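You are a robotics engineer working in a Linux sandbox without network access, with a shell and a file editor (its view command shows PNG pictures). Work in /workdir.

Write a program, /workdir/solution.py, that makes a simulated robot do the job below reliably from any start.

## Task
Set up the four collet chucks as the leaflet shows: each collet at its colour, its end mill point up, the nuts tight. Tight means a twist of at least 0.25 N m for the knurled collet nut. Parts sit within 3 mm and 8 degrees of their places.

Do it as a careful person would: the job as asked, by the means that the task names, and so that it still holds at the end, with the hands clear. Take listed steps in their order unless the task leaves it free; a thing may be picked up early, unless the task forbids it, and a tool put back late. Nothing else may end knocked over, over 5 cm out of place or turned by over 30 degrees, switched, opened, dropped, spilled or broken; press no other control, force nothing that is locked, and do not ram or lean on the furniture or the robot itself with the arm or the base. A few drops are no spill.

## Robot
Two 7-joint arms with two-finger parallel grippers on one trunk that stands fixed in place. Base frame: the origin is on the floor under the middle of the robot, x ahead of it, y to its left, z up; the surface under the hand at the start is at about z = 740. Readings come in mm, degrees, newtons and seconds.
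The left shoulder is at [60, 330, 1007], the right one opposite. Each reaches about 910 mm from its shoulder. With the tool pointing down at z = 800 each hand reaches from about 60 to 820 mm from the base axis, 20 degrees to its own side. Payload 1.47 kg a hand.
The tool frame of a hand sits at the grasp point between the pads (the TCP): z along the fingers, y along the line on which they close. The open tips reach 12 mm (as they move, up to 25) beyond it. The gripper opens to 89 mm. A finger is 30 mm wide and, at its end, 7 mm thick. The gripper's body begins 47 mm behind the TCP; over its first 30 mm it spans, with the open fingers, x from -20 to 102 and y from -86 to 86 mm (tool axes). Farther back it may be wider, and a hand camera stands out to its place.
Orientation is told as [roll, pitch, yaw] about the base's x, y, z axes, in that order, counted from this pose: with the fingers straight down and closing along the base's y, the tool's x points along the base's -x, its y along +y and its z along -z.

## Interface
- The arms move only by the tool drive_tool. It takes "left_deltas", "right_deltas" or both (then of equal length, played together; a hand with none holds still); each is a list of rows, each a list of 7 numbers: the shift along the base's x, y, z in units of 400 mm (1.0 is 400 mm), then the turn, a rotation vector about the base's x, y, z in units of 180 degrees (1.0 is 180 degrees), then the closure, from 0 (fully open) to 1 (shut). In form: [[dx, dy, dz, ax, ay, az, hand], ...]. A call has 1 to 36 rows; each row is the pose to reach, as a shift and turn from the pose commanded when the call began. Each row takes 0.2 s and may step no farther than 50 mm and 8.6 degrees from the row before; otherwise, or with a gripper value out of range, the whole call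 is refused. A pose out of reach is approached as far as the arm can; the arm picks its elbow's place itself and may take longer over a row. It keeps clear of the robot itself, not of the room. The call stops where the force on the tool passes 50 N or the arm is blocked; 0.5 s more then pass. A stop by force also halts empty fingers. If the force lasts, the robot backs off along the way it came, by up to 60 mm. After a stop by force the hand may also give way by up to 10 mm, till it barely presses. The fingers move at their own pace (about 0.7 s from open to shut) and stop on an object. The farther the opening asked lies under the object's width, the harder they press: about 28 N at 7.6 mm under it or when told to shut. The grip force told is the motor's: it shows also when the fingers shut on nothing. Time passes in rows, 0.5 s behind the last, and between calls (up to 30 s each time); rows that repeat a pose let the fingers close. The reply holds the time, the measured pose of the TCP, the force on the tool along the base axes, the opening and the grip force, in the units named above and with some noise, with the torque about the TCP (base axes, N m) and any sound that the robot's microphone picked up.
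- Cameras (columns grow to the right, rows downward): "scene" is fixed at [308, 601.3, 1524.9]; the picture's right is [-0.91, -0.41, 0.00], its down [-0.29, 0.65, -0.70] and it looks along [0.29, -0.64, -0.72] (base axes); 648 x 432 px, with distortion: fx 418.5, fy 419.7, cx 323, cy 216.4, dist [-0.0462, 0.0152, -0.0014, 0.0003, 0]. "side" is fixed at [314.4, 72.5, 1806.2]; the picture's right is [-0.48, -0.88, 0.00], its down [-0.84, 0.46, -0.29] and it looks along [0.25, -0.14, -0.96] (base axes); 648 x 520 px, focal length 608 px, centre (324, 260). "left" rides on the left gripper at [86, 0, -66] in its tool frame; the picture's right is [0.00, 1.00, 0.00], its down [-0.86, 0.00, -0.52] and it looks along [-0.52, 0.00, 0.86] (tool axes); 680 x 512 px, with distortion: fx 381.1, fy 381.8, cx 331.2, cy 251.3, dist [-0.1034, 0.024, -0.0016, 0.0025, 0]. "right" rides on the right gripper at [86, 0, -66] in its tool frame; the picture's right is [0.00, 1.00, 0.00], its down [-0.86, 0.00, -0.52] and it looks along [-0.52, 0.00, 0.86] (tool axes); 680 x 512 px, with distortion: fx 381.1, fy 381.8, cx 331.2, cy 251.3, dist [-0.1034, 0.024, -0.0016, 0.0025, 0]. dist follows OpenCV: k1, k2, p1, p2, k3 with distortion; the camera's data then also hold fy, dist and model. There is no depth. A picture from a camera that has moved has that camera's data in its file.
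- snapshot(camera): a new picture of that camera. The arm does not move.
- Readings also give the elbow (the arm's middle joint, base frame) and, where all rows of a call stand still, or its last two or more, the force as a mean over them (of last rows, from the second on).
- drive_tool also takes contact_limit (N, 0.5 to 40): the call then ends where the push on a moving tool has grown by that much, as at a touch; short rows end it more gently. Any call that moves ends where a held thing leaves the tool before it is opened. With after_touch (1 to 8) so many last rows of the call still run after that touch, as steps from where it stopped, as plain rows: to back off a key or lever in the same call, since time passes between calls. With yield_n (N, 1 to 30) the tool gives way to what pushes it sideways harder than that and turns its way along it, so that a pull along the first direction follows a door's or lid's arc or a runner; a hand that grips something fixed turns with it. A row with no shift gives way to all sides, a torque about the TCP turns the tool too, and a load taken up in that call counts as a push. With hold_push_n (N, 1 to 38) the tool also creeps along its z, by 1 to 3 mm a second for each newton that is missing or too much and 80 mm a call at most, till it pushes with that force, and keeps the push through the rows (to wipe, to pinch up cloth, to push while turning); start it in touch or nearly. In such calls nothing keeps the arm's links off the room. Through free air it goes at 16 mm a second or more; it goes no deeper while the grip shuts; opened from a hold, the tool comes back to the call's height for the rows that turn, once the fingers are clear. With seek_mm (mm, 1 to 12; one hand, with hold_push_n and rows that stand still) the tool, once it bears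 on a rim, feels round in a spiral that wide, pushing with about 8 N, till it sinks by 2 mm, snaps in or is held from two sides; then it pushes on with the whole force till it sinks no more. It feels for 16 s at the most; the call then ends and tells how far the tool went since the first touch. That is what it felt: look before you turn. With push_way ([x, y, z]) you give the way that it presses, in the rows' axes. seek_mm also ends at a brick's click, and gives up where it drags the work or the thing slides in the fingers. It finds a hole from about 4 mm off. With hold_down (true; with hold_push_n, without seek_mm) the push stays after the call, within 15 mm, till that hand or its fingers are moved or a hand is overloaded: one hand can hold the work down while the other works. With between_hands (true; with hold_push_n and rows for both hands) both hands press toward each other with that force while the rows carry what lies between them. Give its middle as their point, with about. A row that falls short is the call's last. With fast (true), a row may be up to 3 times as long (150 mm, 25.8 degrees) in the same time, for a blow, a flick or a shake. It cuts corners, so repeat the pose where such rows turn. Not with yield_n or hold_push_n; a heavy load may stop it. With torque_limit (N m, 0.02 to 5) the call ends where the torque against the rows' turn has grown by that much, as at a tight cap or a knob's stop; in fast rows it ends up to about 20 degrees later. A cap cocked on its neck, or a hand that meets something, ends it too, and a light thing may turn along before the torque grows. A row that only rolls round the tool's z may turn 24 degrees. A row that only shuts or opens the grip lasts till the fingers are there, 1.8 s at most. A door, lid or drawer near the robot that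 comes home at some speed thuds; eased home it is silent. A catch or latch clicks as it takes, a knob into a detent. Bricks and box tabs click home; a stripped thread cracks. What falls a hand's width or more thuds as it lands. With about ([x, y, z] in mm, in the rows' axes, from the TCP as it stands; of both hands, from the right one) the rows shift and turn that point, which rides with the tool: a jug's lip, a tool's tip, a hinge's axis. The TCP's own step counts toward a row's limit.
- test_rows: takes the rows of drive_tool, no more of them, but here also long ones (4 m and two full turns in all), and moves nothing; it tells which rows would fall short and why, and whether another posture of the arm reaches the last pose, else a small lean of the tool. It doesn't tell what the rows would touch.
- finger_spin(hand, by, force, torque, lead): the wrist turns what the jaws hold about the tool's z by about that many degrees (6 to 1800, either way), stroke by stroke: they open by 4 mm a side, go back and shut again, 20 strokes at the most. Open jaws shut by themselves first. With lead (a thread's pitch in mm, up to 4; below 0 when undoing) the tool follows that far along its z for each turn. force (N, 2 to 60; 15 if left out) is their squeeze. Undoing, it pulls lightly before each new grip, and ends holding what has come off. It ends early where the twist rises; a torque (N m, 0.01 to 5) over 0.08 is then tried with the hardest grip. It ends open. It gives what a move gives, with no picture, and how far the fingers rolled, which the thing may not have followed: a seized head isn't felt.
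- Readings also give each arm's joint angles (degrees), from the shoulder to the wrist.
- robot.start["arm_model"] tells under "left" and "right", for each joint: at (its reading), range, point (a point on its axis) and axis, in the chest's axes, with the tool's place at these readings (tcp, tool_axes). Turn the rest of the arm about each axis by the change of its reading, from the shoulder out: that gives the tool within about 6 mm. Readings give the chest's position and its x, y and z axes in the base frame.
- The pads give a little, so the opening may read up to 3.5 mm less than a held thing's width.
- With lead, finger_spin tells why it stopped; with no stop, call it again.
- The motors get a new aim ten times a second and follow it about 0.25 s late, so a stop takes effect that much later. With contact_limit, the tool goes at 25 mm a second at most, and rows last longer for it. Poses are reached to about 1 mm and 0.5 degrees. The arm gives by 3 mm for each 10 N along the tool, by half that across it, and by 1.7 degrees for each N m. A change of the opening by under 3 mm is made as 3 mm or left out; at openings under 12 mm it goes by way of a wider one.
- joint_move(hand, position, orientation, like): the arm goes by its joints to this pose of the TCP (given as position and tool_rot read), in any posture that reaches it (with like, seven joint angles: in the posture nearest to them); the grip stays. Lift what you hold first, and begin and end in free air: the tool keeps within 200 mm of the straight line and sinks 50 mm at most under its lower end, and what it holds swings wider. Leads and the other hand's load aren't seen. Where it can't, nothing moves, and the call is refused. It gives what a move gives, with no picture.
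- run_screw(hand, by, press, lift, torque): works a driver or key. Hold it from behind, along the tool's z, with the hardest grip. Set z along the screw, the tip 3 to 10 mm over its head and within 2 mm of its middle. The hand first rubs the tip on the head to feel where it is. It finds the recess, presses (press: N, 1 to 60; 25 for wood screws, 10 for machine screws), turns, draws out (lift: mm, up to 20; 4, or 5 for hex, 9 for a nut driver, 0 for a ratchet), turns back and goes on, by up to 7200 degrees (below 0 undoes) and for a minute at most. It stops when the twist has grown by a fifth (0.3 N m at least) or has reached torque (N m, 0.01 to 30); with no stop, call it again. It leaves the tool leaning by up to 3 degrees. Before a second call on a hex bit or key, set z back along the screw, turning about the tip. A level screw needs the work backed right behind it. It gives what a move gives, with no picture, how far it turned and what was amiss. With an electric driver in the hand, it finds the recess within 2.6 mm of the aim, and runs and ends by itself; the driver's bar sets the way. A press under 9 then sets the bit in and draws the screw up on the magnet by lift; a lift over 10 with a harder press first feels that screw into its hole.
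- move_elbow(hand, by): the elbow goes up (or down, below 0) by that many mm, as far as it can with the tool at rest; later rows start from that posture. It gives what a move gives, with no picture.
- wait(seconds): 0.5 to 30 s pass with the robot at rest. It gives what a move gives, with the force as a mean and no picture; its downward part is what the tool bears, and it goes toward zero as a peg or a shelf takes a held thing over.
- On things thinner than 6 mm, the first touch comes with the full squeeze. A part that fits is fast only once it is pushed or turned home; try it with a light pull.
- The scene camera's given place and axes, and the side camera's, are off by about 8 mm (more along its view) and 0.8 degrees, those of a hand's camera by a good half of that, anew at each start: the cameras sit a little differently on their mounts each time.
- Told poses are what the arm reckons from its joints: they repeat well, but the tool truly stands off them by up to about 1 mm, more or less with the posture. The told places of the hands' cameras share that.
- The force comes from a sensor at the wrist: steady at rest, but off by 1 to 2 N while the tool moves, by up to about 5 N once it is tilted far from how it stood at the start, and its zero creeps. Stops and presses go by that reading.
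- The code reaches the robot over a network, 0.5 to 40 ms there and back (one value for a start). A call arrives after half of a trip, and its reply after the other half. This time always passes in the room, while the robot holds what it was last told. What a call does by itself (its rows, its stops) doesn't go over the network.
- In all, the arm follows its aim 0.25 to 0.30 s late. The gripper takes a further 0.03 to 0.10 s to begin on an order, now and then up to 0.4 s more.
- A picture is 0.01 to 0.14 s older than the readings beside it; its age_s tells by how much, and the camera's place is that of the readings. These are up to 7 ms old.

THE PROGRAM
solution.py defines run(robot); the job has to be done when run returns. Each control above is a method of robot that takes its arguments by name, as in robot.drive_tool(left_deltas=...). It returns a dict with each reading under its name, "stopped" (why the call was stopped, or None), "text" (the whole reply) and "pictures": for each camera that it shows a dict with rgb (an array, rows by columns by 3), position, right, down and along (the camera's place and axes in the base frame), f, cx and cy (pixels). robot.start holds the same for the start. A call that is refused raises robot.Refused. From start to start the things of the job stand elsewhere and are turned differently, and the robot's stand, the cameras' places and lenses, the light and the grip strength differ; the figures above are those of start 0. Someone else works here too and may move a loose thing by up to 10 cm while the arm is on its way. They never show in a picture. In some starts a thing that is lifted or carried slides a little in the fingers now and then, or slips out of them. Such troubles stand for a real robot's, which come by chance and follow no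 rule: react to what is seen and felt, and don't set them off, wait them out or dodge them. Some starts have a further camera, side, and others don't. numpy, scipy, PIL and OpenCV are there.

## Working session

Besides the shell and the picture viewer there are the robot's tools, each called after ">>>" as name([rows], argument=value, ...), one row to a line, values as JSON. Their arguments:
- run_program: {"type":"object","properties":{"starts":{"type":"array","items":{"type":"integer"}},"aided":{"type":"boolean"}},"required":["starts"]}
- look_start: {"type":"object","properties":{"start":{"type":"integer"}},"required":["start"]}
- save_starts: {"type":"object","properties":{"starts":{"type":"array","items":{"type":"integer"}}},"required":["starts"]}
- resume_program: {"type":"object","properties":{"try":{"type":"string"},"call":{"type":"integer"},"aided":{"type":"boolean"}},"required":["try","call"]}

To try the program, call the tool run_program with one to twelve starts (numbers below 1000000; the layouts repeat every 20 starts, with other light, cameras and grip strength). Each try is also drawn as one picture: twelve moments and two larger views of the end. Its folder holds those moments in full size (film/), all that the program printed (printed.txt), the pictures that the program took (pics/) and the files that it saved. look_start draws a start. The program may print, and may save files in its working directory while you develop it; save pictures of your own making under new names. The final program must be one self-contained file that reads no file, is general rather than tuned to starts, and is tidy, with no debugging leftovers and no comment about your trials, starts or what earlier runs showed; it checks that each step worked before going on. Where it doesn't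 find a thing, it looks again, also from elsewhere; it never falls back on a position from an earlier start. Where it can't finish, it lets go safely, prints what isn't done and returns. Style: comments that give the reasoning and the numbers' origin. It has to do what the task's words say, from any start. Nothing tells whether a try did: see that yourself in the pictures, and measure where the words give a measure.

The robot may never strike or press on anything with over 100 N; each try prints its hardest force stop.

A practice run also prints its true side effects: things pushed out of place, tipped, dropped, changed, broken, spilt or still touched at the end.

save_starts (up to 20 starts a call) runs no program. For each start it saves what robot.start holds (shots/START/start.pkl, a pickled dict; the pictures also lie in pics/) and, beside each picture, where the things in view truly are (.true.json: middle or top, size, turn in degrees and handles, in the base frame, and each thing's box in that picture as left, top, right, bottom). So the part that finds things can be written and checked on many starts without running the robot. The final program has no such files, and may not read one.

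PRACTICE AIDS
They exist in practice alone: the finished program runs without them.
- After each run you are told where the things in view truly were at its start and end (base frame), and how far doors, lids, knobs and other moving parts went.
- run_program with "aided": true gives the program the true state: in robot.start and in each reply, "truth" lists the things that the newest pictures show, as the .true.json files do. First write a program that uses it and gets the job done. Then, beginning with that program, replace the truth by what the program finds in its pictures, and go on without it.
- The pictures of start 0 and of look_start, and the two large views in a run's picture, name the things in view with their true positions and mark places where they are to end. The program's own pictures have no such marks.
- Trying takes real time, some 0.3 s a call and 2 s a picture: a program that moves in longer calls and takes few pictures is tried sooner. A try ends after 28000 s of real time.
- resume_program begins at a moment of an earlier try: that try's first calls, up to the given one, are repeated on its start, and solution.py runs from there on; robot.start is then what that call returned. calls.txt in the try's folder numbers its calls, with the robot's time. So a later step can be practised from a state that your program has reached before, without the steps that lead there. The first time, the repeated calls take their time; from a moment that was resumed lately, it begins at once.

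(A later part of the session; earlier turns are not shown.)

```bash
cd /workdir && ls && ls src dev runs && wc -l src/* && cat solution.py && cat dev/mk.sh && cat dev/ed.py
```

```text
__pycache__
dev
log.txt
pics
runs
shots
solution.py
src
start0
dev:
acc.pk
at.sh
base0.py
cal.pk
cams.py
cand0.pk
cand1.pk
chart.py
dbg.py
ed.py
ex1.py
ex10.py
ex11.py
ex12.py
ex13.py
ex14.py
ex15.py
ex16.py
ex17.py
ex18.py
ex19.py
ex2.py
ex20.py
ex21.py
ex22.py
ex23.py
ex24.py
ex25.py
ex26.py
ex3.py
ex4.py
ex5.py
ex6.py
ex7.py
ex8.py
ex9.py
fk.py
handview.py
inst.pk
lg.sh
list.py
list2.py
m0.png
m1.png
m2.png
m3.png
m4.png
mc.pk
mc.py
mcv.py
mk.sh
mm.py
mont.py
mount16_left.npy
mount16_right.npy
pt.py
q.pk
q.py
r0.pk
r1.pk
rp.py
sc.pk
sock.py
sol_016.py
src_016
src_019
src_026
src_old
t1.py
t2.py
t3.py
t4.py
t5.py
tail.py
v.png
v0.py
v1.py
v2.png
x1.py
x2.py

runs:
016_start11
016_start18
016_start7
022_start141
022_start145
022_start146
022_start148
022_start149
022_start150
022_start153
022_start157
025_start160
025_start161
025_start162
025_start163
025_start164
025_start165
025_start166
025_start167
025_start168
025_start169
026_start170
026_start171
026_start172
026_start173
026_start174
026_start175
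026_start176
026_start177
026_start178
026_start179

src:
a_head.py
b_arm.py
c_view.py
d_things.py
e_parts.py
f_bench.py
g_plan.py
h_job.py
    74 src/a_head.py
   190 src/b_arm.py
   158 src/c_view.py
   132 src/d_things.py
   235 src/e_parts.py
   307 src/f_bench.py
   345 src/g_plan.py
   534 src/h_job.py
  1975 total
def run(robot):
    def show(r,t):
        T = robot.snapshot(camera="scene")["truth"]
        print(t, r["left_position"], r["left_tool_rot"], r["left_force"], r["left_moment"], [round(x) for x in r["left_joint angles"]], (r["stopped"] or '')[:18], [(x['centre'], x['yaw'], x['tilt']) for x in T if 'chuck' in x['name'] and abs(x['centre'][0]-536) < 9 and abs(x['centre'][1]+25) < 9])
    def turn(a, n, **k):
        return robot.drive_tool(left_deltas=[[0,0,0,0,0,a*(i+1)/n/180,1] for i in range(n)], **k)
    z = robot.start["left_position"][2]
    for _ in range(5):
        r = turn(65, 25, hold_push_n=5, torque_limit=0.25); show(r, 'T')
        if r["left_position"][2] < z - 1.5: break
    show(turn(0, 6, hold_push_n=6), 'E0')
    show(turn(0, 6, hold_push_n=6), 'E0')
    show(turn(1, 6, hold_push_n=6), 'E+1')
    show(turn(1, 6, hold_push_n=6), 'E+1')
    show(turn(1, 6, hold_push_n=6), 'E+1')
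#!/bin/bash
cd /workdir; cat src/[a-h]_*.py "$@" > solution.py; python3 -m py_compile solution.py
def sub(f,a,b,n=1):
    f='/workdir/src/'+[x for x in __import__('os').listdir('/workdir/src') if x.startswith(f+'_')][0] if len(f)==1 else f
    s=open(f).read(); assert s.count(a)>=1,('MISSING',f,a); assert n==0 or s.count(a)==n,('COUNT',f,a,s.count(a)); open(f,'w').write(s.replace(a,b))
def between(f,a,b,new):
    f='/workdir/src/'+[x for x in __import__('os').listdir('/workdir/src') if x.startswith(f+'_')][0] if len(f)==1 else f
    s=open(f).read(); assert s.count(a)==1,('START',f,a,s.count(a)); i=s.index(a); j=s.index(b,i+len(a)) if b else len(s); open(f,'w').write(s[:i]+new+s[j:])
```

```bash
cd /workdir && cat src/h_job.py | head -420
```

```text
# ---------------------------------------------------------------- the job

TIGHT = 0.3   # N m: what the task asks, and a fifth more for the sensor's error
THREAD_PITCH = 1.5
# The push (N) at which a part counts as touching; the sensor errs by up to 2 N on the move.
TOUCH = {"chuck": 6.0, "collet": 4.0, "mill": 3.0, "nut": 4.0}


class Job:
    def __init__(self, robot):
        self.robot, self.bench = robot, Bench()
        self.arms = [Arm(robot, "left"), Arm(robot, "right")]
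        self.parked, self.tight = set(), set()
        self.calibrated, self.block_home = False, None
        self.misses = []    # stances in which a grasp has failed, so that the next try differs
        self.stale = True   # whether the bench has to be looked over before the next step

    # ------------------------------------------------------------ getting about

    def go(self, arm, stance, opening=None):
        """Bring the hand to where it comes in for a stance, with the other arm out of the way."""
        for other in self.arms:
            if other is not arm and other not in self.parked:
                self.park(other)
        self.travel(arm, stance, opening)

    def travel(self, arm, stance, opening=None):
        self.parked.discard(arm)
        for refusals in range(8):
            start, postures, end = Room(self.bench).route(arm, stance, refusals)
            try:
                if np.linalg.norm(start.above - arm.p) > 5:
                    arm.move(start.above)
                for q in postures:
                    arm.swing(q)
            except (self.robot.Refused, OutOfReach):   # the robot keeps the arms far apart
                others = list(arm.postures(stance.above, stance.R))
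                if refusals and others:
                    stance = stance._replace(q=others[refusals % len(others)])
                continue
            if np.linalg.norm(end.above - stance.above) > 5 or opening not in (None, arm.opening):
                arm.move(stance.above, stance.R, opening)
            return
        raise Trouble(f"the robot refuses every way for the {arm.side} arm")

    def park(self, arm):
        places = [arm.rest + inward * arm.sense * LEFT for inward in (0, 50, 100)]
        stance = Room(self.bench).best_stance(arm, [Stance(0, p, tool_axes(180), p) for p in places])
        if not stance:
            raise Trouble(f"the {arm.side} arm has no room to wait")
        self.travel(arm, stance)
        self.parked.add(arm)

    def shoot(self, arm):
        picture = self.robot.snapshot(camera=arm.side)["pictures"][arm.side]
        return View(picture, arm.mount, hand_boxes(round(arm.width))[2] @ arm.R.T + arm.p)

    def look(self, arm, sights):
        """Views of (target, distance, side, slant) sights; a side counts from the direction away from the shoulder."""
        views = []
        for target, distance, side, slant in sights:
            stance = Room(self.bench).lookout(arm, target, distance, bearing(target - arm.shoulder) + side, slant)
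            if stance:
                self.go(arm, stance, None if arm.grasp else FULL_OPENING)
                views.append(self.shoot(arm))
        return views

    def nearest_arm(self, point):
        return min(self.arms, key=lambda arm: np.linalg.norm(arm.shoulder - point))

    # ------------------------------------------------------------ finding things

    def sweep(self, slant=0):
        """Views of the whole bench from 320 mm, each arm taking its own half."""
        places = ((450, 50), (640, 60), (650, 240), (650, 420), (600, 540), (450, 420), (450, 230))
        return [view for arm in sorted(self.arms, key=lambda arm: arm in self.parked)
                for view in self.look(arm, [(np.array([x, -arm.sense * y, TABLE]), 320, 0, slant) for x, y in places])]

    def calibrate(self, views):
        """Find how the cameras sit on their mounts, from these views and from more of the block, taken from five sides."""
        bench, views = self.bench, list(views)
        for arm in sorted(self.arms, key=lambda arm: arm in self.parked):
            offset = bench.fixtures["block"].place([0, 0, 0]) - arm.shoulder
            target = at_height(arm.shoulder + offset * min(1, 620 / np.linalg.norm(flat(offset))), FIXTURES["block"][2])
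            views += self.look(arm, [(target, distance, side, slant) for distance, side, slant in
                                     ((230, -120, 26), (230, -60, 0), (260, 0, 30), (230, 60, 0), (230, 120, 26))])
        for _ in range(2):   # with the cameras still off, a fixture may have been fitted to the wrong edges
            bench.veil(views)
            share = calibrate(list(bench.fixtures.values()), [arm.mount for arm in self.arms], views)
            for name in FIXTURES:
                bench.locate(name, views)
        if share < 0.5:   # 0.7 to 0.9 is usual
            for arm in self.arms:
                arm.mount[:] = 0
            raise Trouble("the cameras don't agree on the block, the tray and the rack")
        bench.measure(views)
        self.calibrated = True

    def survey(self, slant=0):
        """Look over the whole bench, and find the fixtures and the loose parts."""
        bench, views = self.bench, self.sweep(slant)
        for name in FIXTURES:
            bench.locate(name, views)
        if not bench.mat.any():
            bench.measure(views)
        if "block" not in bench.fixtures:
            raise Trouble("the setting block isn't in view")
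        if not self.calibrated:
            self.calibrate(views)
        if "tray" in bench.fixtures and sum(part.shape.kind == "mill" for part in bench.fitted()) < 4:
            # From straight above, a standing end mill is a mere dot.
            middle = bench.fixtures["tray"].place([0, 0, 15])
            views += self.look(self.nearest_arm(middle), [(middle, 230, side, 30) for side in (-70, 70, 180)])
        bench.take_stock(views)

    def inspect(self, part):
        """Find out from three sides how a stray part lies, and whether it is there at all."""
        bench, spot = self.bench, part.middle()
        views = self.look(self.nearest_arm(spot), [(spot, 190, side, 28) for side in (-110, 0, 110)])
        bench.parts.remove(part)
        known = list(bench.parts)
        bench.take_stock(views, near=spot)
        found = [new for new in bench.parts if new not in known and new.score > 0.42]
        for new in found:
            new.sure = True
        bench.parts = known + found
        if not any(new.name == part.name for new in found):
            bench.ghosts.append(part)

    # ------------------------------------------------------------ the block

    def bring_block(self):
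        """Draw the block nearer if a socket is beyond both arms. It slides in the jaws on the way, so this may take a few goes."""
        block = self.bench.fixtures["block"]
        if self.block_home is None:
            self.block_home = block.pose
        for _ in range(5):
            if stretch(block, block.pose, self.arms) < COMFORT:
                return
            room = Room(self.bench)
            holds = ((goal, [(stance.cost + (arm in self.parked), arm, stance) for arm in self.arms
                             for stance in [room.block_hold(arm, goal)] if stance])
                     for goal in room.block_goals(self.arms, self.block_home)[:6])
            goal, choices = next(((goal, choices) for goal, choices in holds if choices), (None, None))
            if not choices:
                return
            self.drag(*min(choices, key=lambda choice: choice[0])[1:], goal)
            block = self.bench.fixtures["block"]

    def drag(self, arm, stance, goal):
        block = self.bench.fixtures["block"]
        self.go(arm, stance, FULL_OPENING)
        self.check(block, [self.shoot(arm)])
        arm.move(stance.p + 45 * UP)
        self.close_on(arm, stance.p, 2 * block.width)
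        start = arm.p
        held = block.local(start)
        length = np.linalg.norm(block.place(held, goal) - start) + 2 * abs(goal[2] - block.pose[2])
        arm.drive(dragged(block, arm.aim_p, arm.aim_R, goal, 2 + int(length / 6)))
        # The arm gives under the drag, so it is asked for the rest once more, and then relaxed before it lets go.
        arm.drive(arm.line(arm.aim_p + flat(block.place(held, goal) - arm.p), step=6))
        arm.drive(arm.line(arm.p, arm.R))
        block.pose = goal
        arm.move(opening=FULL_OPENING)
        arm.move(arm.aim_p + 90 * UP)
        if self.bench.locate("block", self.look(arm, [(block.place([0, 0, 0]), 250, side, 20) for side in (-100, 100)])) < 0.5:
            raise Trouble("the block isn't seen after the drag")

    def check(self, fixture, views, others=()):
        """Make sure that a fixture still stands where it did, as far as the views can tell."""
        self.bench.veil(views, others)
        if not self.bench.unmoved(fixture, views):
            raise Trouble(f"the {fixture.name} isn't where it was")

    # ------------------------------------------------------------ taking a part

    def plan(self, part, socket):
        """The best arm, stance and grasp to take a part: such that it can be fitted to the socket,
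        or, with no socket given, such that it can be set down on the bench in a better way."""
        room, best, endings = Room(self.bench, part), None, {}

        def ending(arm, grasp):
            key = (arm, *np.round(grasp.foot / 3), *np.round(10 * grasp.axis), grasp.opening)
            if key not in endings:
                endings[key] = room.best_stance(arm, room.set_downs(arm, grasp) if socket is None else room.fittings(grasp, socket))
            return endings[key]

        def repeats(stance):
            return sum(np.linalg.norm(stance.p - miss.p) < 12 and np.linalg.norm(turn_between(stance.R, miss.R)) < 25 for miss in self.misses)

        # Fingers along the axis hold best, and the camera sees more from the head's side.
        if socket is None:
            families = [(0.02 * abs(lean) + 2 * (lean < 0), side_holds(part, lean)) for lean in range(-165, 181, 15)] + [(10, end_holds(part))]
        elif part.name == "chuck" and self.stands_in(part, socket):   # only an upright hand can turn it onto its keys
            families = [(0, side_holds(part, 0))]
        else:
            families = [(0.12 * abs(lean) + 2 * (lean < 0), side_holds(part, lean)) for lean in range(-90, 91, 15)]
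        for penalty, holds in sorted(families, key=lambda family: family[0]):
            if best and penalty > best[0]:
                break
            options = room.grasps(part, holds)
            grasps = {id(stance.p): grasp for stance, grasp in options}
            stances = [stance._replace(cost=stance.cost + 12 * repeats(stance)) for stance, _ in options]
            for arm in self.arms:
                stance = room.best_stance(arm, stances, lambda stance, _: ending(arm, grasps[id(stance.p)]))
                if stance:
                    grasp = grasps[id(stance.p)]
                    cost = penalty + stance.cost + ending(arm, grasp).cost
                    if not best or cost < best[0]:
                        best = (cost, arm, stance, grasp)
        return best and best[1:]

    def close_on(self, arm, p, width, grounded=False):
        """Come down to p and shut the jaws on something of this width; grounded, with the tips just off the bench."""
        came_from, lunge = arm.aim_p, (tip_reach(width) - tip_reach(arm.opening)) * grounded   # the tips advance as the jaws shut
        touched = arm.feel(p - (4 + lunge) * grounded * UP, 3.5)
        if arm.p[2] + lunge > p[2] + 4:
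            arm.move(came_from)
            raise Trouble(f"the {arm.side} hand met something on its way in")
        if touched or grounded:
            arm.move(arm.p + (lunge + 0.6) * UP)
        arm.grip(0)
        # The pads give a little, but the end mills differ by only 2 mm.
        found, (under, over) = arm.width, (0.9, 0.9) if width < 15 else (3.5, 1.5)
        if not width - under < found < width + over:
            arm.grip(min(max(width, found) + 12, FULL_OPENING))
            arm.move(came_from)
            raise Misfit(f"the {arm.side} hand found {found:.1f} mm in place of {width:.1f}")

    def last_look(self, arm, part):
        """Someone may have moved the part, and the arm's small errors show from here."""
        bench, view, holder = self.bench, self.shoot(arm), self.bench.holder(part)
        if holder:
            self.check(holder, [view])
        eye = view.pose()[0]
        bench.veil([view], [other for other in bench.parts if other.socket is None
                            and np.linalg.norm(other.middle() - eye) < np.linalg.norm(part.middle() - eye)])
        # One view shows a short part's place on its support; of others, only where they are across the view.
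        squat = abs(part.axis[2]) > 0.99 and part.shape.kind != "mill"
        directions = [AHEAD, LEFT] if squat else [unit(flat(arm.R[:, 1]))]
        if np.mean(view.shows(part.surface())) > 0.4 and bench.slide(part, [view], 4.5, directions) < (0.24 if squat else 0.17):
            raise Trouble(f"the {part.name} isn't where it was")

    def take(self, arm, stance, grasp):
        bench, part = self.bench, grasp.part
        planned, holder = part.foot, bench.holder(part)
        self.misses.append(stance)   # till the jaws have shut on the part
        self.go(arm, stance, grasp.opening)
        self.last_look(arm, part)
        shift = part.foot - planned
        arm.move(stance.above + shift, stance.R)
        try:
            self.close_on(arm, stance.p + shift, grasp.width, Room(bench).hand_floor_gap(stance.p, stance.R, grasp.width) < 2)
        except Misfit:
            bench.ghosts.append(part)
            raise
        self.misses.pop()
        grasp.note(part, arm.p, arm.R)
        bench.parts.remove(part)
        arm.grasp = grasp
        out = bench.way_out(part)
        if out.any():
            arm.move(arm.aim_p + out + 2 * UP, step=8)
        arm.move(arm.aim_p + (30 + (HOLE_DEPTH.get((holder.name, part.shape.kind), 0) if holder else 0)) * UP, step=12)
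        if abs(arm.width - grasp.width) > 4:
            arm.grasp = None
            raise Trouble(f"the {part.name} didn't stay in the {arm.side} hand")

    def check_hold(self, arm, view):
        """A chuck is heavy enough to swing between the pads. One view is no finer than the grasp's own record,
        so that stands unless the picture clearly speaks against it."""
        view.hide_behind([])
        part = arm.load()
        across, closing, pads = arm.R[:, 0], arm.R[:, 1], arm.pads()
        moves = np.array(list(itertools.product((0, -3, 3), (0, -2, -4, -6, -9, -12, 3), range(-24, 25, 3))), float)
        tilts = np.array([turn(closing * angle) for angle in moves[:, 2]])
        feet, axes = pads + moves[:, :2] @ [across, UP] + tilts @ (part.foot - pads), tilts @ part.axis
        best = np.argmax(part.shape.rate([view], feet, axes, 2.0) - np.abs(moves) @ [0.01, 0.004, 0.003])
        slid = part.moved(feet[best], axes[best])
        slid.fit([view], (3, 2, 1.5), np.array([[*across / 4, 0, 0, 0], [*UP, 0, 0, 0], [0, 0, 0, *closing]]), pads)
        before, after = part.shape.rate([view], np.array([part.foot, slid.foot]), np.array([part.axis, slid.axis]), 1.0)
        if after > before + 0.1:
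            arm.grasp.note(slid, arm.p, arm.R)

    def let_go(self, arm):
        """Open the jaws round a part that rests on something, and draw the hand up. Gives the part."""
        part = arm.load()
        opening, arm.grasp = arm.grasp.opening, None
        arm.grip(opening)
        arm.move(arm.aim_p + 50 * UP)
        return part

    def set_down(self, arm):
        """Leave what the hand holds on a free spot of the bench."""
        room = Room(self.bench)
        stance = room.best_stance(arm, room.set_downs(arm, arm.grasp))
        if not stance:
            raise Trouble(f"there is no place to set the {arm.grasp.part.name} down")
        self.go(arm, stance)
        arm.feel(stance.p - 12 * UP, TOUCH[arm.grasp.part.shape.kind])
        self.bench.parts.append(self.let_go(arm))

    # ------------------------------------------------------------ fitting a part

    def proud(self, arm):
        """How far the held part stands over its seat."""
        return arm.load().foot[2] - SEATS[arm.grasp.part.shape.kind]

    def lower(self, arm, socket, stance, seek):
        """Line the held part up over its socket and lower it. If it meets a rim, it feels round this far (mm) for the hole.
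        True if it went in."""
        bench, block, kind = self.bench, self.bench.fixtures["block"], arm.grasp.part.shape.kind
        view = self.shoot(arm)
        if kind == "chuck":
            self.check_hold(arm, view)
        self.check(block, [view], [arm.load()])
        p, R = arm.grasp.pose(bench.seat(kind, socket), UP, stance.R[:, 1])
        above = p + stance.above - stance.p
        arm.move(above, R)
        arm.feel(p - 3 * UP, TOUCH[kind])
        touch = self.proud(arm)
        if touch > SLACK[kind] + 1:
            arm.seek(seek)
        if kind == "mill" and SLACK[kind] + 1 < self.proud(arm) < touch - 3:
            self.straighten(arm, bench.seat(kind, socket))
            arm.seek(2)
        # A nut that is round the collet can't get away, whereas one that is drawn up askew takes the chuck with it.
        enough = 15 if kind == "nut" else SLACK[kind] + 1
        if -8 < self.proud(arm) < enough and np.linalg.norm(flat(arm.load().foot - bench.seat(kind, socket))) < seek + 2:
            return True
        arm.move(at_height(arm.aim_p, above[2]))
        return False

    def straighten(self, arm, seat):
        """An end mill that has swung between the pads binds once its foot is in the bore.
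        The bore's place tells how far it has swung, and the hand turns about the foot to make up for that."""
        mill = arm.load()
        foot, held = at_height(seat, mill.foot[2]), mill.at((arm.pads() - mill.foot) @ mill.axis)
        arm.grasp.note(mill.moved(foot, held - foot), arm.p, arm.R)
        arm.drive(arm.line(*arm.grasp.pose(arm.load().foot, UP, arm.R[:, 1]), angle=1.5))

    def find_keys(self, arm):
        """A chuck that rests on the keys is turned under a light push till its slots drop over them."""
        sense = -np.sign(arm.q[6] or 1) * np.sign(arm.forward(arm.q)[3][6, 2])   # the way the wrist has most room
        for _ in range(2):
            arm.drive(arm.line(R=turn(UP * sense * 93) @ arm.aim_R, angle=2.6), hold_push_n=5, torque_limit=0.25)
            if self.proud(arm) < 4:
                break
        # Ease off the key's flank, so that it can sink all the way.
        arm.drive(arm.line(R=turn(UP * sense * -2) @ arm.aim_R, angle=0.7) + [(arm.aim_p, turn(UP * sense * -2) @ arm.aim_R)] * 3, hold_push_n=6)

    def height_seen(self, arm, part, socket, expected=None):
        """How far over its seat the part is seen to stand in the socket; None if it isn't there.
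        Two slanting views decide, unless the view from where the hand is bears out an expected height."""
        bench, block, kind = self.bench, self.bench.fixtures["block"], part.shape.kind
        across = block.pose[2] + 90 - bearing(block.socket(socket) - arm.shoulder)
        sights = [(bench.seat(kind, socket) + 0.8 * part.shape.length * UP, 190, across + side, 45) for side in (0, 180)]
        for closely in (False, True)[expected is None:]:
            views = self.look(arm, sights) if closely else [self.shoot(arm)]
            if not views:
                return None
            part.foot, part.axis = bench.seat(kind, socket), UP
            self.check(block, views, [part])
            mark, height = bench.seating(part, socket, views)
            if closely or mark > 0.27 and abs(height - expected) < 2:
                return height if mark > 0.2 else None

    def confirm(self, arm, part, socket, expected=None):
        """Count a part as fitted if it is seen on its seat. One that stands proud is left to be taken and put in once more."""
        kind, height = part.shape.kind, self.height_seen(arm, part, socket, expected)
        if height is None:
            self.bench.ghosts.append(part)
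            raise Trouble(f"the {kind} isn't seen in the {COLOURS[socket]} socket")
        part.sure = True
        if height < UNTURNED[kind][0] + 3:
            part.socket, part.foot = socket, self.bench.seat(kind, socket)

    def put_in(self, arm, socket):
        bench, room, kind = self.bench, Room(self.bench), arm.grasp.part.shape.kind
        stance = room.best_stance(arm, room.fittings(arm.grasp, socket))
        if not stance:
            raise Trouble(f"the {arm.side} arm can't bring the {kind} to its socket")
        self.go(arm, stance)
        if not any(self.lower(arm, socket, stance, seek) for seek in (4, 7, 7)):
            raise Trouble(f"the {kind} doesn't go into the {COLOURS[socket]} socket")
        if kind == "chuck" and arm.grasp.lean() < 8 and self.proud(arm) > 2:
            self.find_keys(arm)
        # The other parts drop home by themselves, but a chuck does only where it was felt to.
        expected = None if kind == "chuck" and (arm.grasp.lean() > 8 or abs(self.proud(arm)) > 1.5) else UNTURNED[kind][0]
        bench.parts.append(self.let_go(arm))
        self.confirm(arm, bench.parts[-1], socket, expected)

    def turn_nut(self, arm, stance, nut, **options):
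        """One call of finger_spin on a fitted nut. Its strokes wind the wrist up and grow short, so each call begins from the stance."""
        block, width = self.bench.fixtures["block"], nut.shape.holds[0].width
        self.go(arm, stance, width + 16)
        self.check(block, [self.shoot(arm)])
        arm.move(at_height(nut.foot, stance.above[2]), stance.R)
        self.close_on(arm, at_height(nut.foot, stance.p[2]), width)
        outcome = arm.spin(**options)
        arm.grip(width + 16)
        arm.move(arm.aim_p + 50 * UP)
        return outcome

    def tighten(self, socket):
        """Run a nut down its thread until the wrist feels the twist."""
        bench = self.bench
        nut = next(part for part in bench.fitted(socket) if part.name == "nut")
        hold, room = nut.shape.holds[0], Room(bench, nut)
        p = bench.seat("nut", socket) + (NUT_ON_THREAD + hold.lowest + tip_reach(hold.width)) * UP
        stances = [Stance(0, p, tool_axes(yaw), p + 45 * UP) for yaw in range(0, 360, 15)]
        choices = [(stance.cost + 3 * (arm in self.parked), arm, stance) for arm in self.arms
                   for stance in [room.best_stance(arm, stances, lambda _, q: -120 < arm.sense * q[6] < -50)] if stance]
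        if not choices:
            raise Trouble(f"no arm reaches the {COLOURS[socket]} nut")
        _, arm, stance = min(choices, key=lambda choice: choice[0])
        turned = 0.0
        # A call gives about 1100 degrees, as does the thread. On a nut that is tight already,
        # a weak grip slips unnoticed short of the torque asked, so the later calls ask for less to spare.
```

```bash
cd /workdir && sed -n 420,540p src/h_job.py; cat src/a_head.py; cat src/b_arm.py
```

```text
        # a weak grip slips unnoticed short of the torque asked, so the later calls ask for less to spare.
        for spare in (0.2, 0.1, 0.04, 0.02, 0.0):
            rolled, twist = self.turn_nut(arm, stance, nut, by=1800, force=25, torque=TIGHT + spare, lead=THREAD_PITCH)
            turned += rolled
            if twist is not None:
                break
        height = self.height_seen(arm, nut, socket, 0.0)
        nut.foot = bench.seat("nut", socket)
        # The pictures tell its height only to 2 mm, so a twist that comes after most of the thread's length counts as well.
        if height is not None and height < 2 or twist and turned > 0.8 * 360 * NUT_ON_THREAD / THREAD_PITCH:
            if not twist or twist < TIGHT:
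                raise Trouble(f"the {COLOURS[socket]} nut is down, but not tight")
            self.tight.add(socket)
            return
        if twist:   # tight before it was down, so it is crossed and has to come off again
            self.turn_nut(arm, stance, nut, by=-1400, force=40, lead=-THREAD_PITCH)
        nut.socket, nut.foot = None, nut.foot + NUT_ON_THREAD * UP
        raise Trouble(f"the {COLOURS[socket]} nut didn't come down its thread")

    # ------------------------------------------------------------ the steps

    def stands_in(self, part, socket):
        return part.axis[2] > 0.9 and np.linalg.norm(part.foot - self.bench.seat(part.shape.kind, socket)) < 15

    def advance(self, kind, socket):
        """Take one step toward having a part of this kind fitted in the socket."""
        bench, name = self.bench, part_name(kind, socket)
        if len(bench.fitted(socket)) == len(KINDS):
            self.tighten(socket)
            return
        loose = [part for part in bench.parts if part.socket is None]
        # Whatever is in the socket or on it comes first, then those that are easy to take.
        loose = [part for part in loose if bench.blocks(part, kind, socket)] or [part for part in loose if part.name == name]
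        if kind == "mill" and not any(part.sure for part in loose):   # a look over the bench may miss one that stands in its collet
            mill = Part(name, bench.shapes[name], bench.seat(kind, socket), UP)
            if self.height_seen(self.nearest_arm(mill.foot), mill, socket) is not None:
                mill.socket, bench.parts = socket, [part for part in bench.parts if part.name != name] + [mill]
                return
        if not loose:
            raise Trouble(f"no {name} is in view")
        loose.sort(key=lambda part: (not part.sure, -part.axis[2]))
        for part in loose:
            if not part.sure:
                if part.name == name and self.stands_in(part, socket):
                    self.confirm(self.nearest_arm(part.foot), part, socket)
                else:
                    self.inspect(part)
                return
            plan = part.name == name and self.plan(part, socket)
            if plan:
                self.take(*plan)
                self.put_in(plan[0], socket)
                return
        for part in loose:
            plan = self.plan(part, None)
            if plan:
                self.take(*plan)
                self.set_down(plan[0])
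                return
        raise Trouble(f"no hand gets at the {loose[0].name}")

    def regroup(self, slant):
        """Start afresh from what can be seen, with empty hands."""
        for arm in self.arms:
            if arm.grasp:
                self.set_down(arm)
            elif not self.bench.fixtures:   # an arm may start out with its elbow right at a wall
                away = Room(self.bench).off_the_wall(arm)
                if np.any(away != arm.q):
                    arm.swing(away)
        self.survey(slant)
        self.bring_block()

    def due(self, socket):
        """The kind of part whose step is next at a socket; None once its nut is tight."""
        return None if socket in self.tight else KINDS[min(len(self.bench.fitted(socket)), len(KINDS) - 1)]

    def work_on(self, kind, socket):
        """Carry one of the leaflet's steps through, looking afresh after every mishap."""
        mishaps = 0
        for _ in range(16):
            if self.due(socket) != kind or mishaps > 3:
                return
            try:
                if self.stale:
                    self.regroup(slant=25 * (mishaps // 2))
                    self.stale = False
                self.advance(kind, socket)
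            except (Trouble, self.robot.Refused) as trouble:
                print(f"{kind} for the {COLOURS[socket]} socket: {trouble}; looking again")
                mishaps, self.stale = mishaps + 1, True

    def withdraw(self):
        """Leave the bench with empty hands."""
        for arm in self.arms:
            try:
                if arm.grasp:
                    self.set_down(arm)
                if arm not in self.parked:
                    self.park(arm)
            except (Trouble, self.robot.Refused) as trouble:
                print(f"while withdrawing: {trouble}")

    def run(self):
        # A step that had to be put off gets further turns, as the parts that were in its way go to their places.
        for kind in 2 * KINDS:
            for socket in 2 * tuple(range(4)):
                self.work_on(kind, socket)
        self.withdraw()
        for socket in range(4):
            print(f"The {COLOURS[socket]} chuck is " + (f"NOT DONE, from its {self.due(socket)} on." if self.due(socket) else "set up."))


def run(robot):
    Job(robot).run()
import itertools
import math
import re
from collections import Counter, namedtuple
from functools import cached_property, lru_cache

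import cv2
import numpy as np
from scipy import ndimage
from scipy.spatial.transform import Rotation

AHEAD, LEFT, UP = np.eye(3)


class Trouble(Exception):
    """A step did not work; the caller may look again and retry."""


class OutOfReach(Trouble):
    """The arm went only part of the way, without meeting anything."""


class Misfit(Trouble):
    """The jaws shut on something other than what the pictures promised."""


def unit(v):
    v = np.asarray(v, float)
    return v / np.linalg.norm(v, axis=-1, keepdims=True)


def turn(vector_deg):
    """Rotation matrix of a rotation vector given in degrees."""
    return cv2.Rodrigues(np.radians(np.asarray(vector_deg, float)))[0]


def turn_between(a, b):
    """Rotation vector (degrees, base axes) that takes orientation a to b."""
    return np.degrees(cv2.Rodrigues(b @ a.T)[0].ravel())


def heading(deg):
    return np.array([math.cos(math.radians(deg)), math.sin(math.radians(deg)), 0.0])


def bearing(v):
    return math.degrees(math.atan2(v[1], v[0]))


def wrap(deg, period=360.0):
    return (deg + period / 2) % period - period / 2


def flat(v):
    return np.array([v[0], v[1], 0.0])


def at_height(p, z):
    return np.array([p[0], p[1], z], float)


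def ramp(x, low, high):
    return np.clip((x - low) / (high - low), 0, 1)


def box_corners(low, high):
    return np.array(list(itertools.product(*zip(low, high))), float)


def frames_about(axis, toward):
    """Rows: the direction across each axis that is nearest to toward, the other one across, and the axis."""
    toward = toward + 1e-6 * np.array([1, 2, 3])   # never quite along the axis
    first = unit(toward - np.sum(toward * axis, axis=-1, keepdims=True) * axis)
    return np.stack([first, np.cross(axis, first), axis], axis=-2)

# ---------------------------------------------------------------- the arms

FINGERS_DOWN = np.diag([-1.0, 1.0, -1.0])
FULL_OPENING = 89.0
CAMERA_PLACE = np.array([86.0, 0.0, -66.0])                                         # in the tool frame
CAMERA_AXES = np.array([[0, 1, 0], [-0.857, 0, -0.515], [-0.515, 0, 0.857]]).T      # right, down, along
LINK_RADIUS = 48.0


def tool_axes(yaw, lean=0.0):
    """Fingers down, turned by yaw; a lean above 0 lifts the camera's side."""
    return turn(UP * yaw) @ turn(LEFT * lean) @ FINGERS_DOWN


def tip_reach(opening):
    """How far the tips stand beyond the TCP: 12 mm open, 25 mm at most, on a 55 mm link."""
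    return math.sqrt(55.0 ** 2 - (opening / 2 - 9.0) ** 2) - 30.0


@lru_cache(maxsize=None)
def hand_boxes(opening):
    """The hand as boxes in its tool frame, measured in pictures of it: low corners, high corners, all corners."""
    tip, half = tip_reach(opening), opening / 2
    boxes = [((-26, -50, -150), (26, 50, -44)),      # palm
             ((-40, -40, -200), (40, 40, -75)),      # motor and wrist
             ((-58, -25, -118), (-30, 25, -80)),     # plug
             ((38, -22, -126), (110, 22, -62))]      # camera
    for low, high in (((-15, half, tip - 24), (15, half + 8, tip)),             # finger tip
                      ((-15, half, tip - 62), (15, half + 15, tip - 24)),       # finger
                      ((-19, half - 8, -85), (19, half + 42, tip - 58))):       # knuckle
        boxes += [(low, high), ((low[0], -high[1], low[2]), (high[0], -low[1], high[2]))]
    return *np.array(boxes).transpose(1, 0, 2), np.array([box_corners(*box) for box in boxes])


class Arm:
    def __init__(self, robot, side):
        self.robot, self.side = robot, side
        model = robot.start["arm_model"][side]
        chest = np.array(robot.start["chest position"], float)
        self.model_angles, self.limits = np.array(model["at"], float), np.array(model["range"], float)
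        self.points, self.axes = np.array(model["point"], float) + chest, unit(model["axis"])
        self.model_tcp = np.array(model["tcp"], float) + chest
        self.model_tool = Rotation.from_matrix(np.array(model["tool_axes"], float).T).as_matrix()
        self.shoulder = self.points[0]
        self.rest = at_height(self.shoulder + 240 * AHEAD, 1320)   # where its hand waits: so high that the other arm passes underneath
        self.sense = float(np.sign(self.axes[0][2]))   # the two arms count their lengthwise joints opposite ways
        self.mount = np.zeros(6)                       # how far its camera sits off the told place: shift and turn
        self.caution = 0.0                             # added to its links' clearance once they have met something
        self.grasp = None
        self.read(robot.start)
        self.aim_p, self.aim_R, self.opening = self.p, self.R, FULL_OPENING

    def read(self, reply):
        def get(name):
            return np.array(reply[f"{self.side}_{name}"], float)

        self.p, self.q, self.width = get("position"), get("joint angles"), float(get("grip_width"))
        self.R = Rotation.from_euler("xyz", get("tool_rot"), degrees=True).as_matrix() @ FINGERS_DOWN
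        return reply

    def load(self):
        """The part that the hand holds, where it is now."""
        return self.grasp.carried(self.p, self.R)

    def pads(self):
        """About where the pads bear on what they hold."""
        return self.p + self.R[:, 2] * (tip_reach(self.grasp.width) - 10)

    def forward(self, q):
        """TCP, tool axes, and each joint's point and axis at the joint angles q."""
        R, t = np.eye(3), np.zeros(3)
        points, axes = [], []
        for point, axis, change in zip(self.points, self.axes, q - self.model_angles):
            points.append(R @ point + t)
            axes.append(R @ axis)
            R = R @ turn(axis * change)
            t = points[-1] - R @ point
        return R @ self.model_tcp + t, R @ self.model_tool, np.array(points), np.array(axes)

    def links(self, q):
        """Middles of spheres round the elbow, which bulges to the right, the forearm and the wrist."""
        _, _, points, axes = self.forward(q)
        return np.array([points[3], points[3] - 90 * axes[3], (points[3] + points[5]) / 2,
                         points[5] - 57 * axes[5], points[5] + 22 * axes[5]])

    def posture(self, p, R, seed):
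        """Joint angles for a pose, found from a seed whose third joint stays; None if they aren't well within range."""
        q, free = np.array(seed, float), [0, 1, 3, 4, 5, 6]
        for _ in range(20):
            at, axes_now, points, axes = self.forward(q)
            error = np.r_[p - at, 200 * np.radians(turn_between(axes_now, R))]   # 200 mm a radian weighs a turn like a shift
            if np.linalg.norm(error) < 1.0:
                q = wrap(q)
                # The elbow is straight at 23 degrees, and the wrist's axes line up at 0.
                usable = np.all((q > self.limits[:, 0] + 8) & (q < self.limits[:, 1] - 8)) and q[3] > 40 and abs(q[5]) > 15
                return q if usable else None
            J = np.c_[np.cross(axes, at - points), 200 * axes][free].T
            step = np.degrees(np.linalg.solve(J.T @ J + 100 * np.eye(6), J.T @ error))
            q[free] += step * min(1.0, 40 / np.abs(step).max())
        return None

    def postures(self, p, R):
        """Postures for a pose: with the elbow straight up, then swung to either side."""
        # The wrist lies 247 mm behind the TCP and 76 mm off the tool's axis, 645 mm from the shoulder at the most.
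        behind = p - 247 * R[:, 2] - self.shoulder
        along = behind @ R[:, 2]
        if math.hypot(along, math.sqrt(behind @ behind - along ** 2) - 76) > 645:
            return
        for swivel in (0, -30, 30, -60, 60):
            seed = np.array([self.sense * bearing(behind) - 0.8 * swivel, 15, swivel, 100, 0, 65, 0], float)
            start = self.forward(seed)[1]
            seed[6] = self.sense * turn_between(start, R) @ start[:, 2]
            q = self.posture(p, R, seed)
            if q is not None:
                yield q

    def drive(self, poses, opening=None, **options):
        """Play (position, axes) poses as rows, keeping track of the commanded pose. Tells why it stopped, if it did."""
        if opening is not None:
            self.opening = opening
        for first in range(0, len(poses), 36):
            batch = poses[first:first + 36]
            rows = [[*((p - self.aim_p) / 400), *(turn_between(self.aim_R, R) / 180), 1 - self.opening / FULL_OPENING] for p, R in batch]
            stop = self.read(self.robot.drive_tool(**{f"{self.side}_deltas": rows}, **options))["stopped"]
            self.aim_p, self.aim_R = (self.p, self.R) if stop or "hold_push_n" in options else batch[-1]
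            if stop:
                return self.mind(stop)
        return None

    def mind(self, stop):
        if stop and "left the tool" in stop:
            self.grasp = None
            raise Trouble(f"the part slipped out of the {self.side} hand")
        return stop

    def line(self, p=None, R=None, step=30.0, angle=8.0):
        """Poses along a straight line from the commanded pose."""
        shift = np.zeros(3) if p is None else p - self.aim_p
        swing = np.zeros(3) if R is None else turn_between(self.aim_R, R)
        n = max(1, math.ceil(np.linalg.norm(shift) / step), math.ceil(np.linalg.norm(swing) / angle))
        return [(self.aim_p + shift * i / n, turn(swing * i / n) @ self.aim_R) for i in range(1, n + 1)]

    def move(self, p=None, R=None, opening=None, step=30.0):
        """A straight move through free air, which has to arrive."""
        stop = self.drive(self.line(p, R, step), opening)
        gap, twist = self.p - self.aim_p, turn_between(self.aim_R, self.R)
        # What is left between the measured and the commanded pose goes into the books; scatter counts only half.
        self.aim_p = self.aim_p + gap * (0.5 if np.linalg.norm(gap) < 1.5 else 1.0)
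        self.aim_R = turn(twist * (0.5 if np.linalg.norm(twist) < 0.8 else 1.0)) @ self.aim_R
        if stop:
            raise Trouble(f"the {self.side} hand was stopped: {stop}")
        if np.linalg.norm(gap) > 12:
            raise OutOfReach(f"the {self.side} hand fell short")

    def feel(self, p, limit):
        """Go slowly toward p until something pushes back with the limit (N). True if something did."""
        return bool(self.drive(self.line(p, step=5.0), contact_limit=limit))

    def seek(self, width):
        """Push down lightly, feeling round in a spiral this wide (mm) for a hole."""
        self.drive([(self.aim_p, self.aim_R)] * 3, hold_push_n=5, seek_mm=width, push_way=[0, 0, -1])

    def grip(self, opening):
        self.drive([(self.aim_p, self.aim_R)], opening)

    def swing(self, q, retreat=True):
        """Go straight in joint angles, in stretches short enough for the tool to stay near a straight line.
        An arm that meets something goes back the way it came."""
        came_from, count = self.q, math.ceil(max(np.abs(q - self.q)[:6].max(), 1) / 50)
        for like in np.linspace(self.q, q, count + 1)[1:]:
            p, R, _, _ = self.forward(like)
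            orientation = Rotation.from_matrix(R @ FINGERS_DOWN).as_euler("xyz", degrees=True)
            stop = self.read(self.robot.joint_move(hand=self.side, position=list(p), orientation=list(orientation), like=list(like)))["stopped"]
            self.aim_p, self.aim_R = self.p, self.R
            if self.mind(stop):
                if retreat:
                    self.caution += 15
                    self.swing(came_from, retreat=False)
                raise Trouble(f"the {self.side} arm was stopped: {stop}")

    def spin(self, **options):
        """finger_spin. Tells how far the fingers rolled, and at what twist (N m) they were stopped; None if they weren't."""
        reply = self.read(self.robot.finger_spin(hand=self.side, **options))
        self.aim_p, self.aim_R, self.opening = self.p, self.R, min(self.width, FULL_OPENING)
        rolled, stop = reply.get("fingers rolled", 0.0), reply["stopped"]
        if not stop:
            return rolled, None
        told = re.search(r"([\d.]+) N m", stop)   # the strokes may slip before the torque asked for is reached
        return rolled, float(told[1]) if told else options.get("torque", 0.0) * ("torque asked" in stop)
```

>>> resume_program(try="026_start179", call=135, aided=true)

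```text
start 179: the program ran to its end; ended at 236 s after 14 calls; force stops 0; side effects: chuck is still touched; picture: runs/027_start179/film.png
truly, at the start (base frame, mm): setting block middle [606.0, -3.0, 774.0], turned -4.0 degrees; collet chuck middle [580.0, 360.0, 808.0], turned 90.0 degrees; red collet middle [637.0, -242.0, 763.0], turned 88.0 degrees; six millimetre end mill middle [694.0, -312.0, 774.0], turned 88.0 degrees; collet chuck middle [496.0, 307.0, 792.0], turned 11.0 degrees; yellow collet middle [679.0, -456.0, 757.0], turned -83.0 degrees; eight millimetre end mill middle [699.0, -176.0, 777.0], turned 88.0 degrees; collet chuck middle [660.0, 360.0, 808.0], turned 180.0 degrees; green collet middle [639.0, -174.0, 763.0], turned 88.0 degrees; ten millimetre end mill middle [692.0, -380.0, 782.0], turned 88.0 degrees; collet chuck middle [660.0, 280.0, 808.0], turned 90.0 degrees; blue collet middle [634.0, -310.0, 763.0], turned 88.0 degrees; twelve millimetre end mill middle [697.0, -244.0, 787.0], turned 88.0 degrees; knurled collet nut middle [573.0, -172.0, 767.0], turned 88.0 degrees; knurled collet nut middle [557.0, -278.0, 767.0], turned -81.0 degrees; knurled collet nut middle [509.0, -340.0, 751.0], turned 101.0 degrees
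truly, at the end (base frame, mm): setting block middle [570.0, -27.0, 774.0], turned -4.0 degrees; collet chuck middle [536.0, -25.0, 806.0], turned 178.0 degrees; red collet middle [637.0, -242.0, 763.0], turned 88.0 degrees; six millimetre end mill middle [694.0, -312.0, 774.0], turned 88.0 degrees; collet chuck middle [496.0, 307.0, 792.0], turned 11.0 degrees; yellow collet middle [679.0, -456.0, 757.0], turned -83.0 degrees; eight millimetre end mill middle [699.0, -176.0, 777.0], turned 88.0 degrees; collet chuck middle [466.0, -20.0, 806.0], turned 175.0 degrees; green collet middle [639.0, -174.0, 763.0], turned 88.0 degrees; ten millimetre end mill middle [692.0, -380.0, 782.0], turned 88.0 degrees; collet chuck middle [660.0, 280.0, 808.0], turned 90.0 degrees; blue collet middle [634.0, -310.0, 763.0], turned 88.0 degrees; twelve millimetre end mill middle [697.0, -244.0, 787.0], turned 88.0 degrees; knurled collet nut middle [573.0, -172.0, 767.0], turned 88.0 degrees; knurled collet nut middle [557.0, -278.0, 767.0], turned -81.0 degrees; knurled collet nut middle [509.0, -340.0, 751.0], turned 101.0 degrees
T [533.9, -25.1, 857.5] [-0.2, -0.5, 151.3] [-0.1, 0.1, -2.0] [0.01, 0.0, 0.01] [45, 30, -10, 94, 6, 56, 5]  [([534.0, -25.0, 812.0], 114.0, 0)]
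T [534.3, -24.9, 854.5] [0.1, -0.2, -144.7] [2.0, 0.2, -4.7] [-0.07, 0.0, -0.02] [53, 31, -20, 95, 12, 56, 64] stopped in row 25  [([535.0, -25.0, 809.0], 177.0, 1)]
E0 [535.1, -25.2, 851.3] [-0.2, -0.4, -144.8] [-0.4, 0.7, 1.9] [0.13, 0.18, 0.0] [53, 32, -20, 94, 13, 56, 64]  [([536.0, -25.0, 806.0], 177.0, 0)]
E0 [535.1, -25.2, 851.4] [-0.1, -0.3, -144.8] [0.5, -0.1, 0.4] [0.07, 0.1, -0.02] [53, 32, -20, 95, 13, 56, 64]  [([536.0, -25.0, 806.0], 177.0, 0)]
E+1 [535.0, -25.1, 851.4] [-0.1, -0.3, -144.6] [1.3, -0.4, 0.4] [0.14, 0.19, -0.27] [53, 32, -20, 95, 13, 56, 64]  [([536.0, -25.0, 806.0], 178.0, 0)]
E+1 [534.9, -25.2, 851.4] [-0.1, -0.3, -143.9] [0.5, 0.3, 0.8] [-0.01, 0.03, -0.56] [53, 32, -20, 95, 13, 56, 65]  [([536.0, -25.0, 806.0], 178.0, 0)]
E+1 [535.0, -25.2, 851.3] [-0.1, -0.3, -142.5] [0.2, 1.3, 2.4] [-0.07, 0.07, -0.49] [53, 32, -20, 95, 13, 56, 66]  [([536.0, -25.0, 806.0], 178.0, 0)]
```

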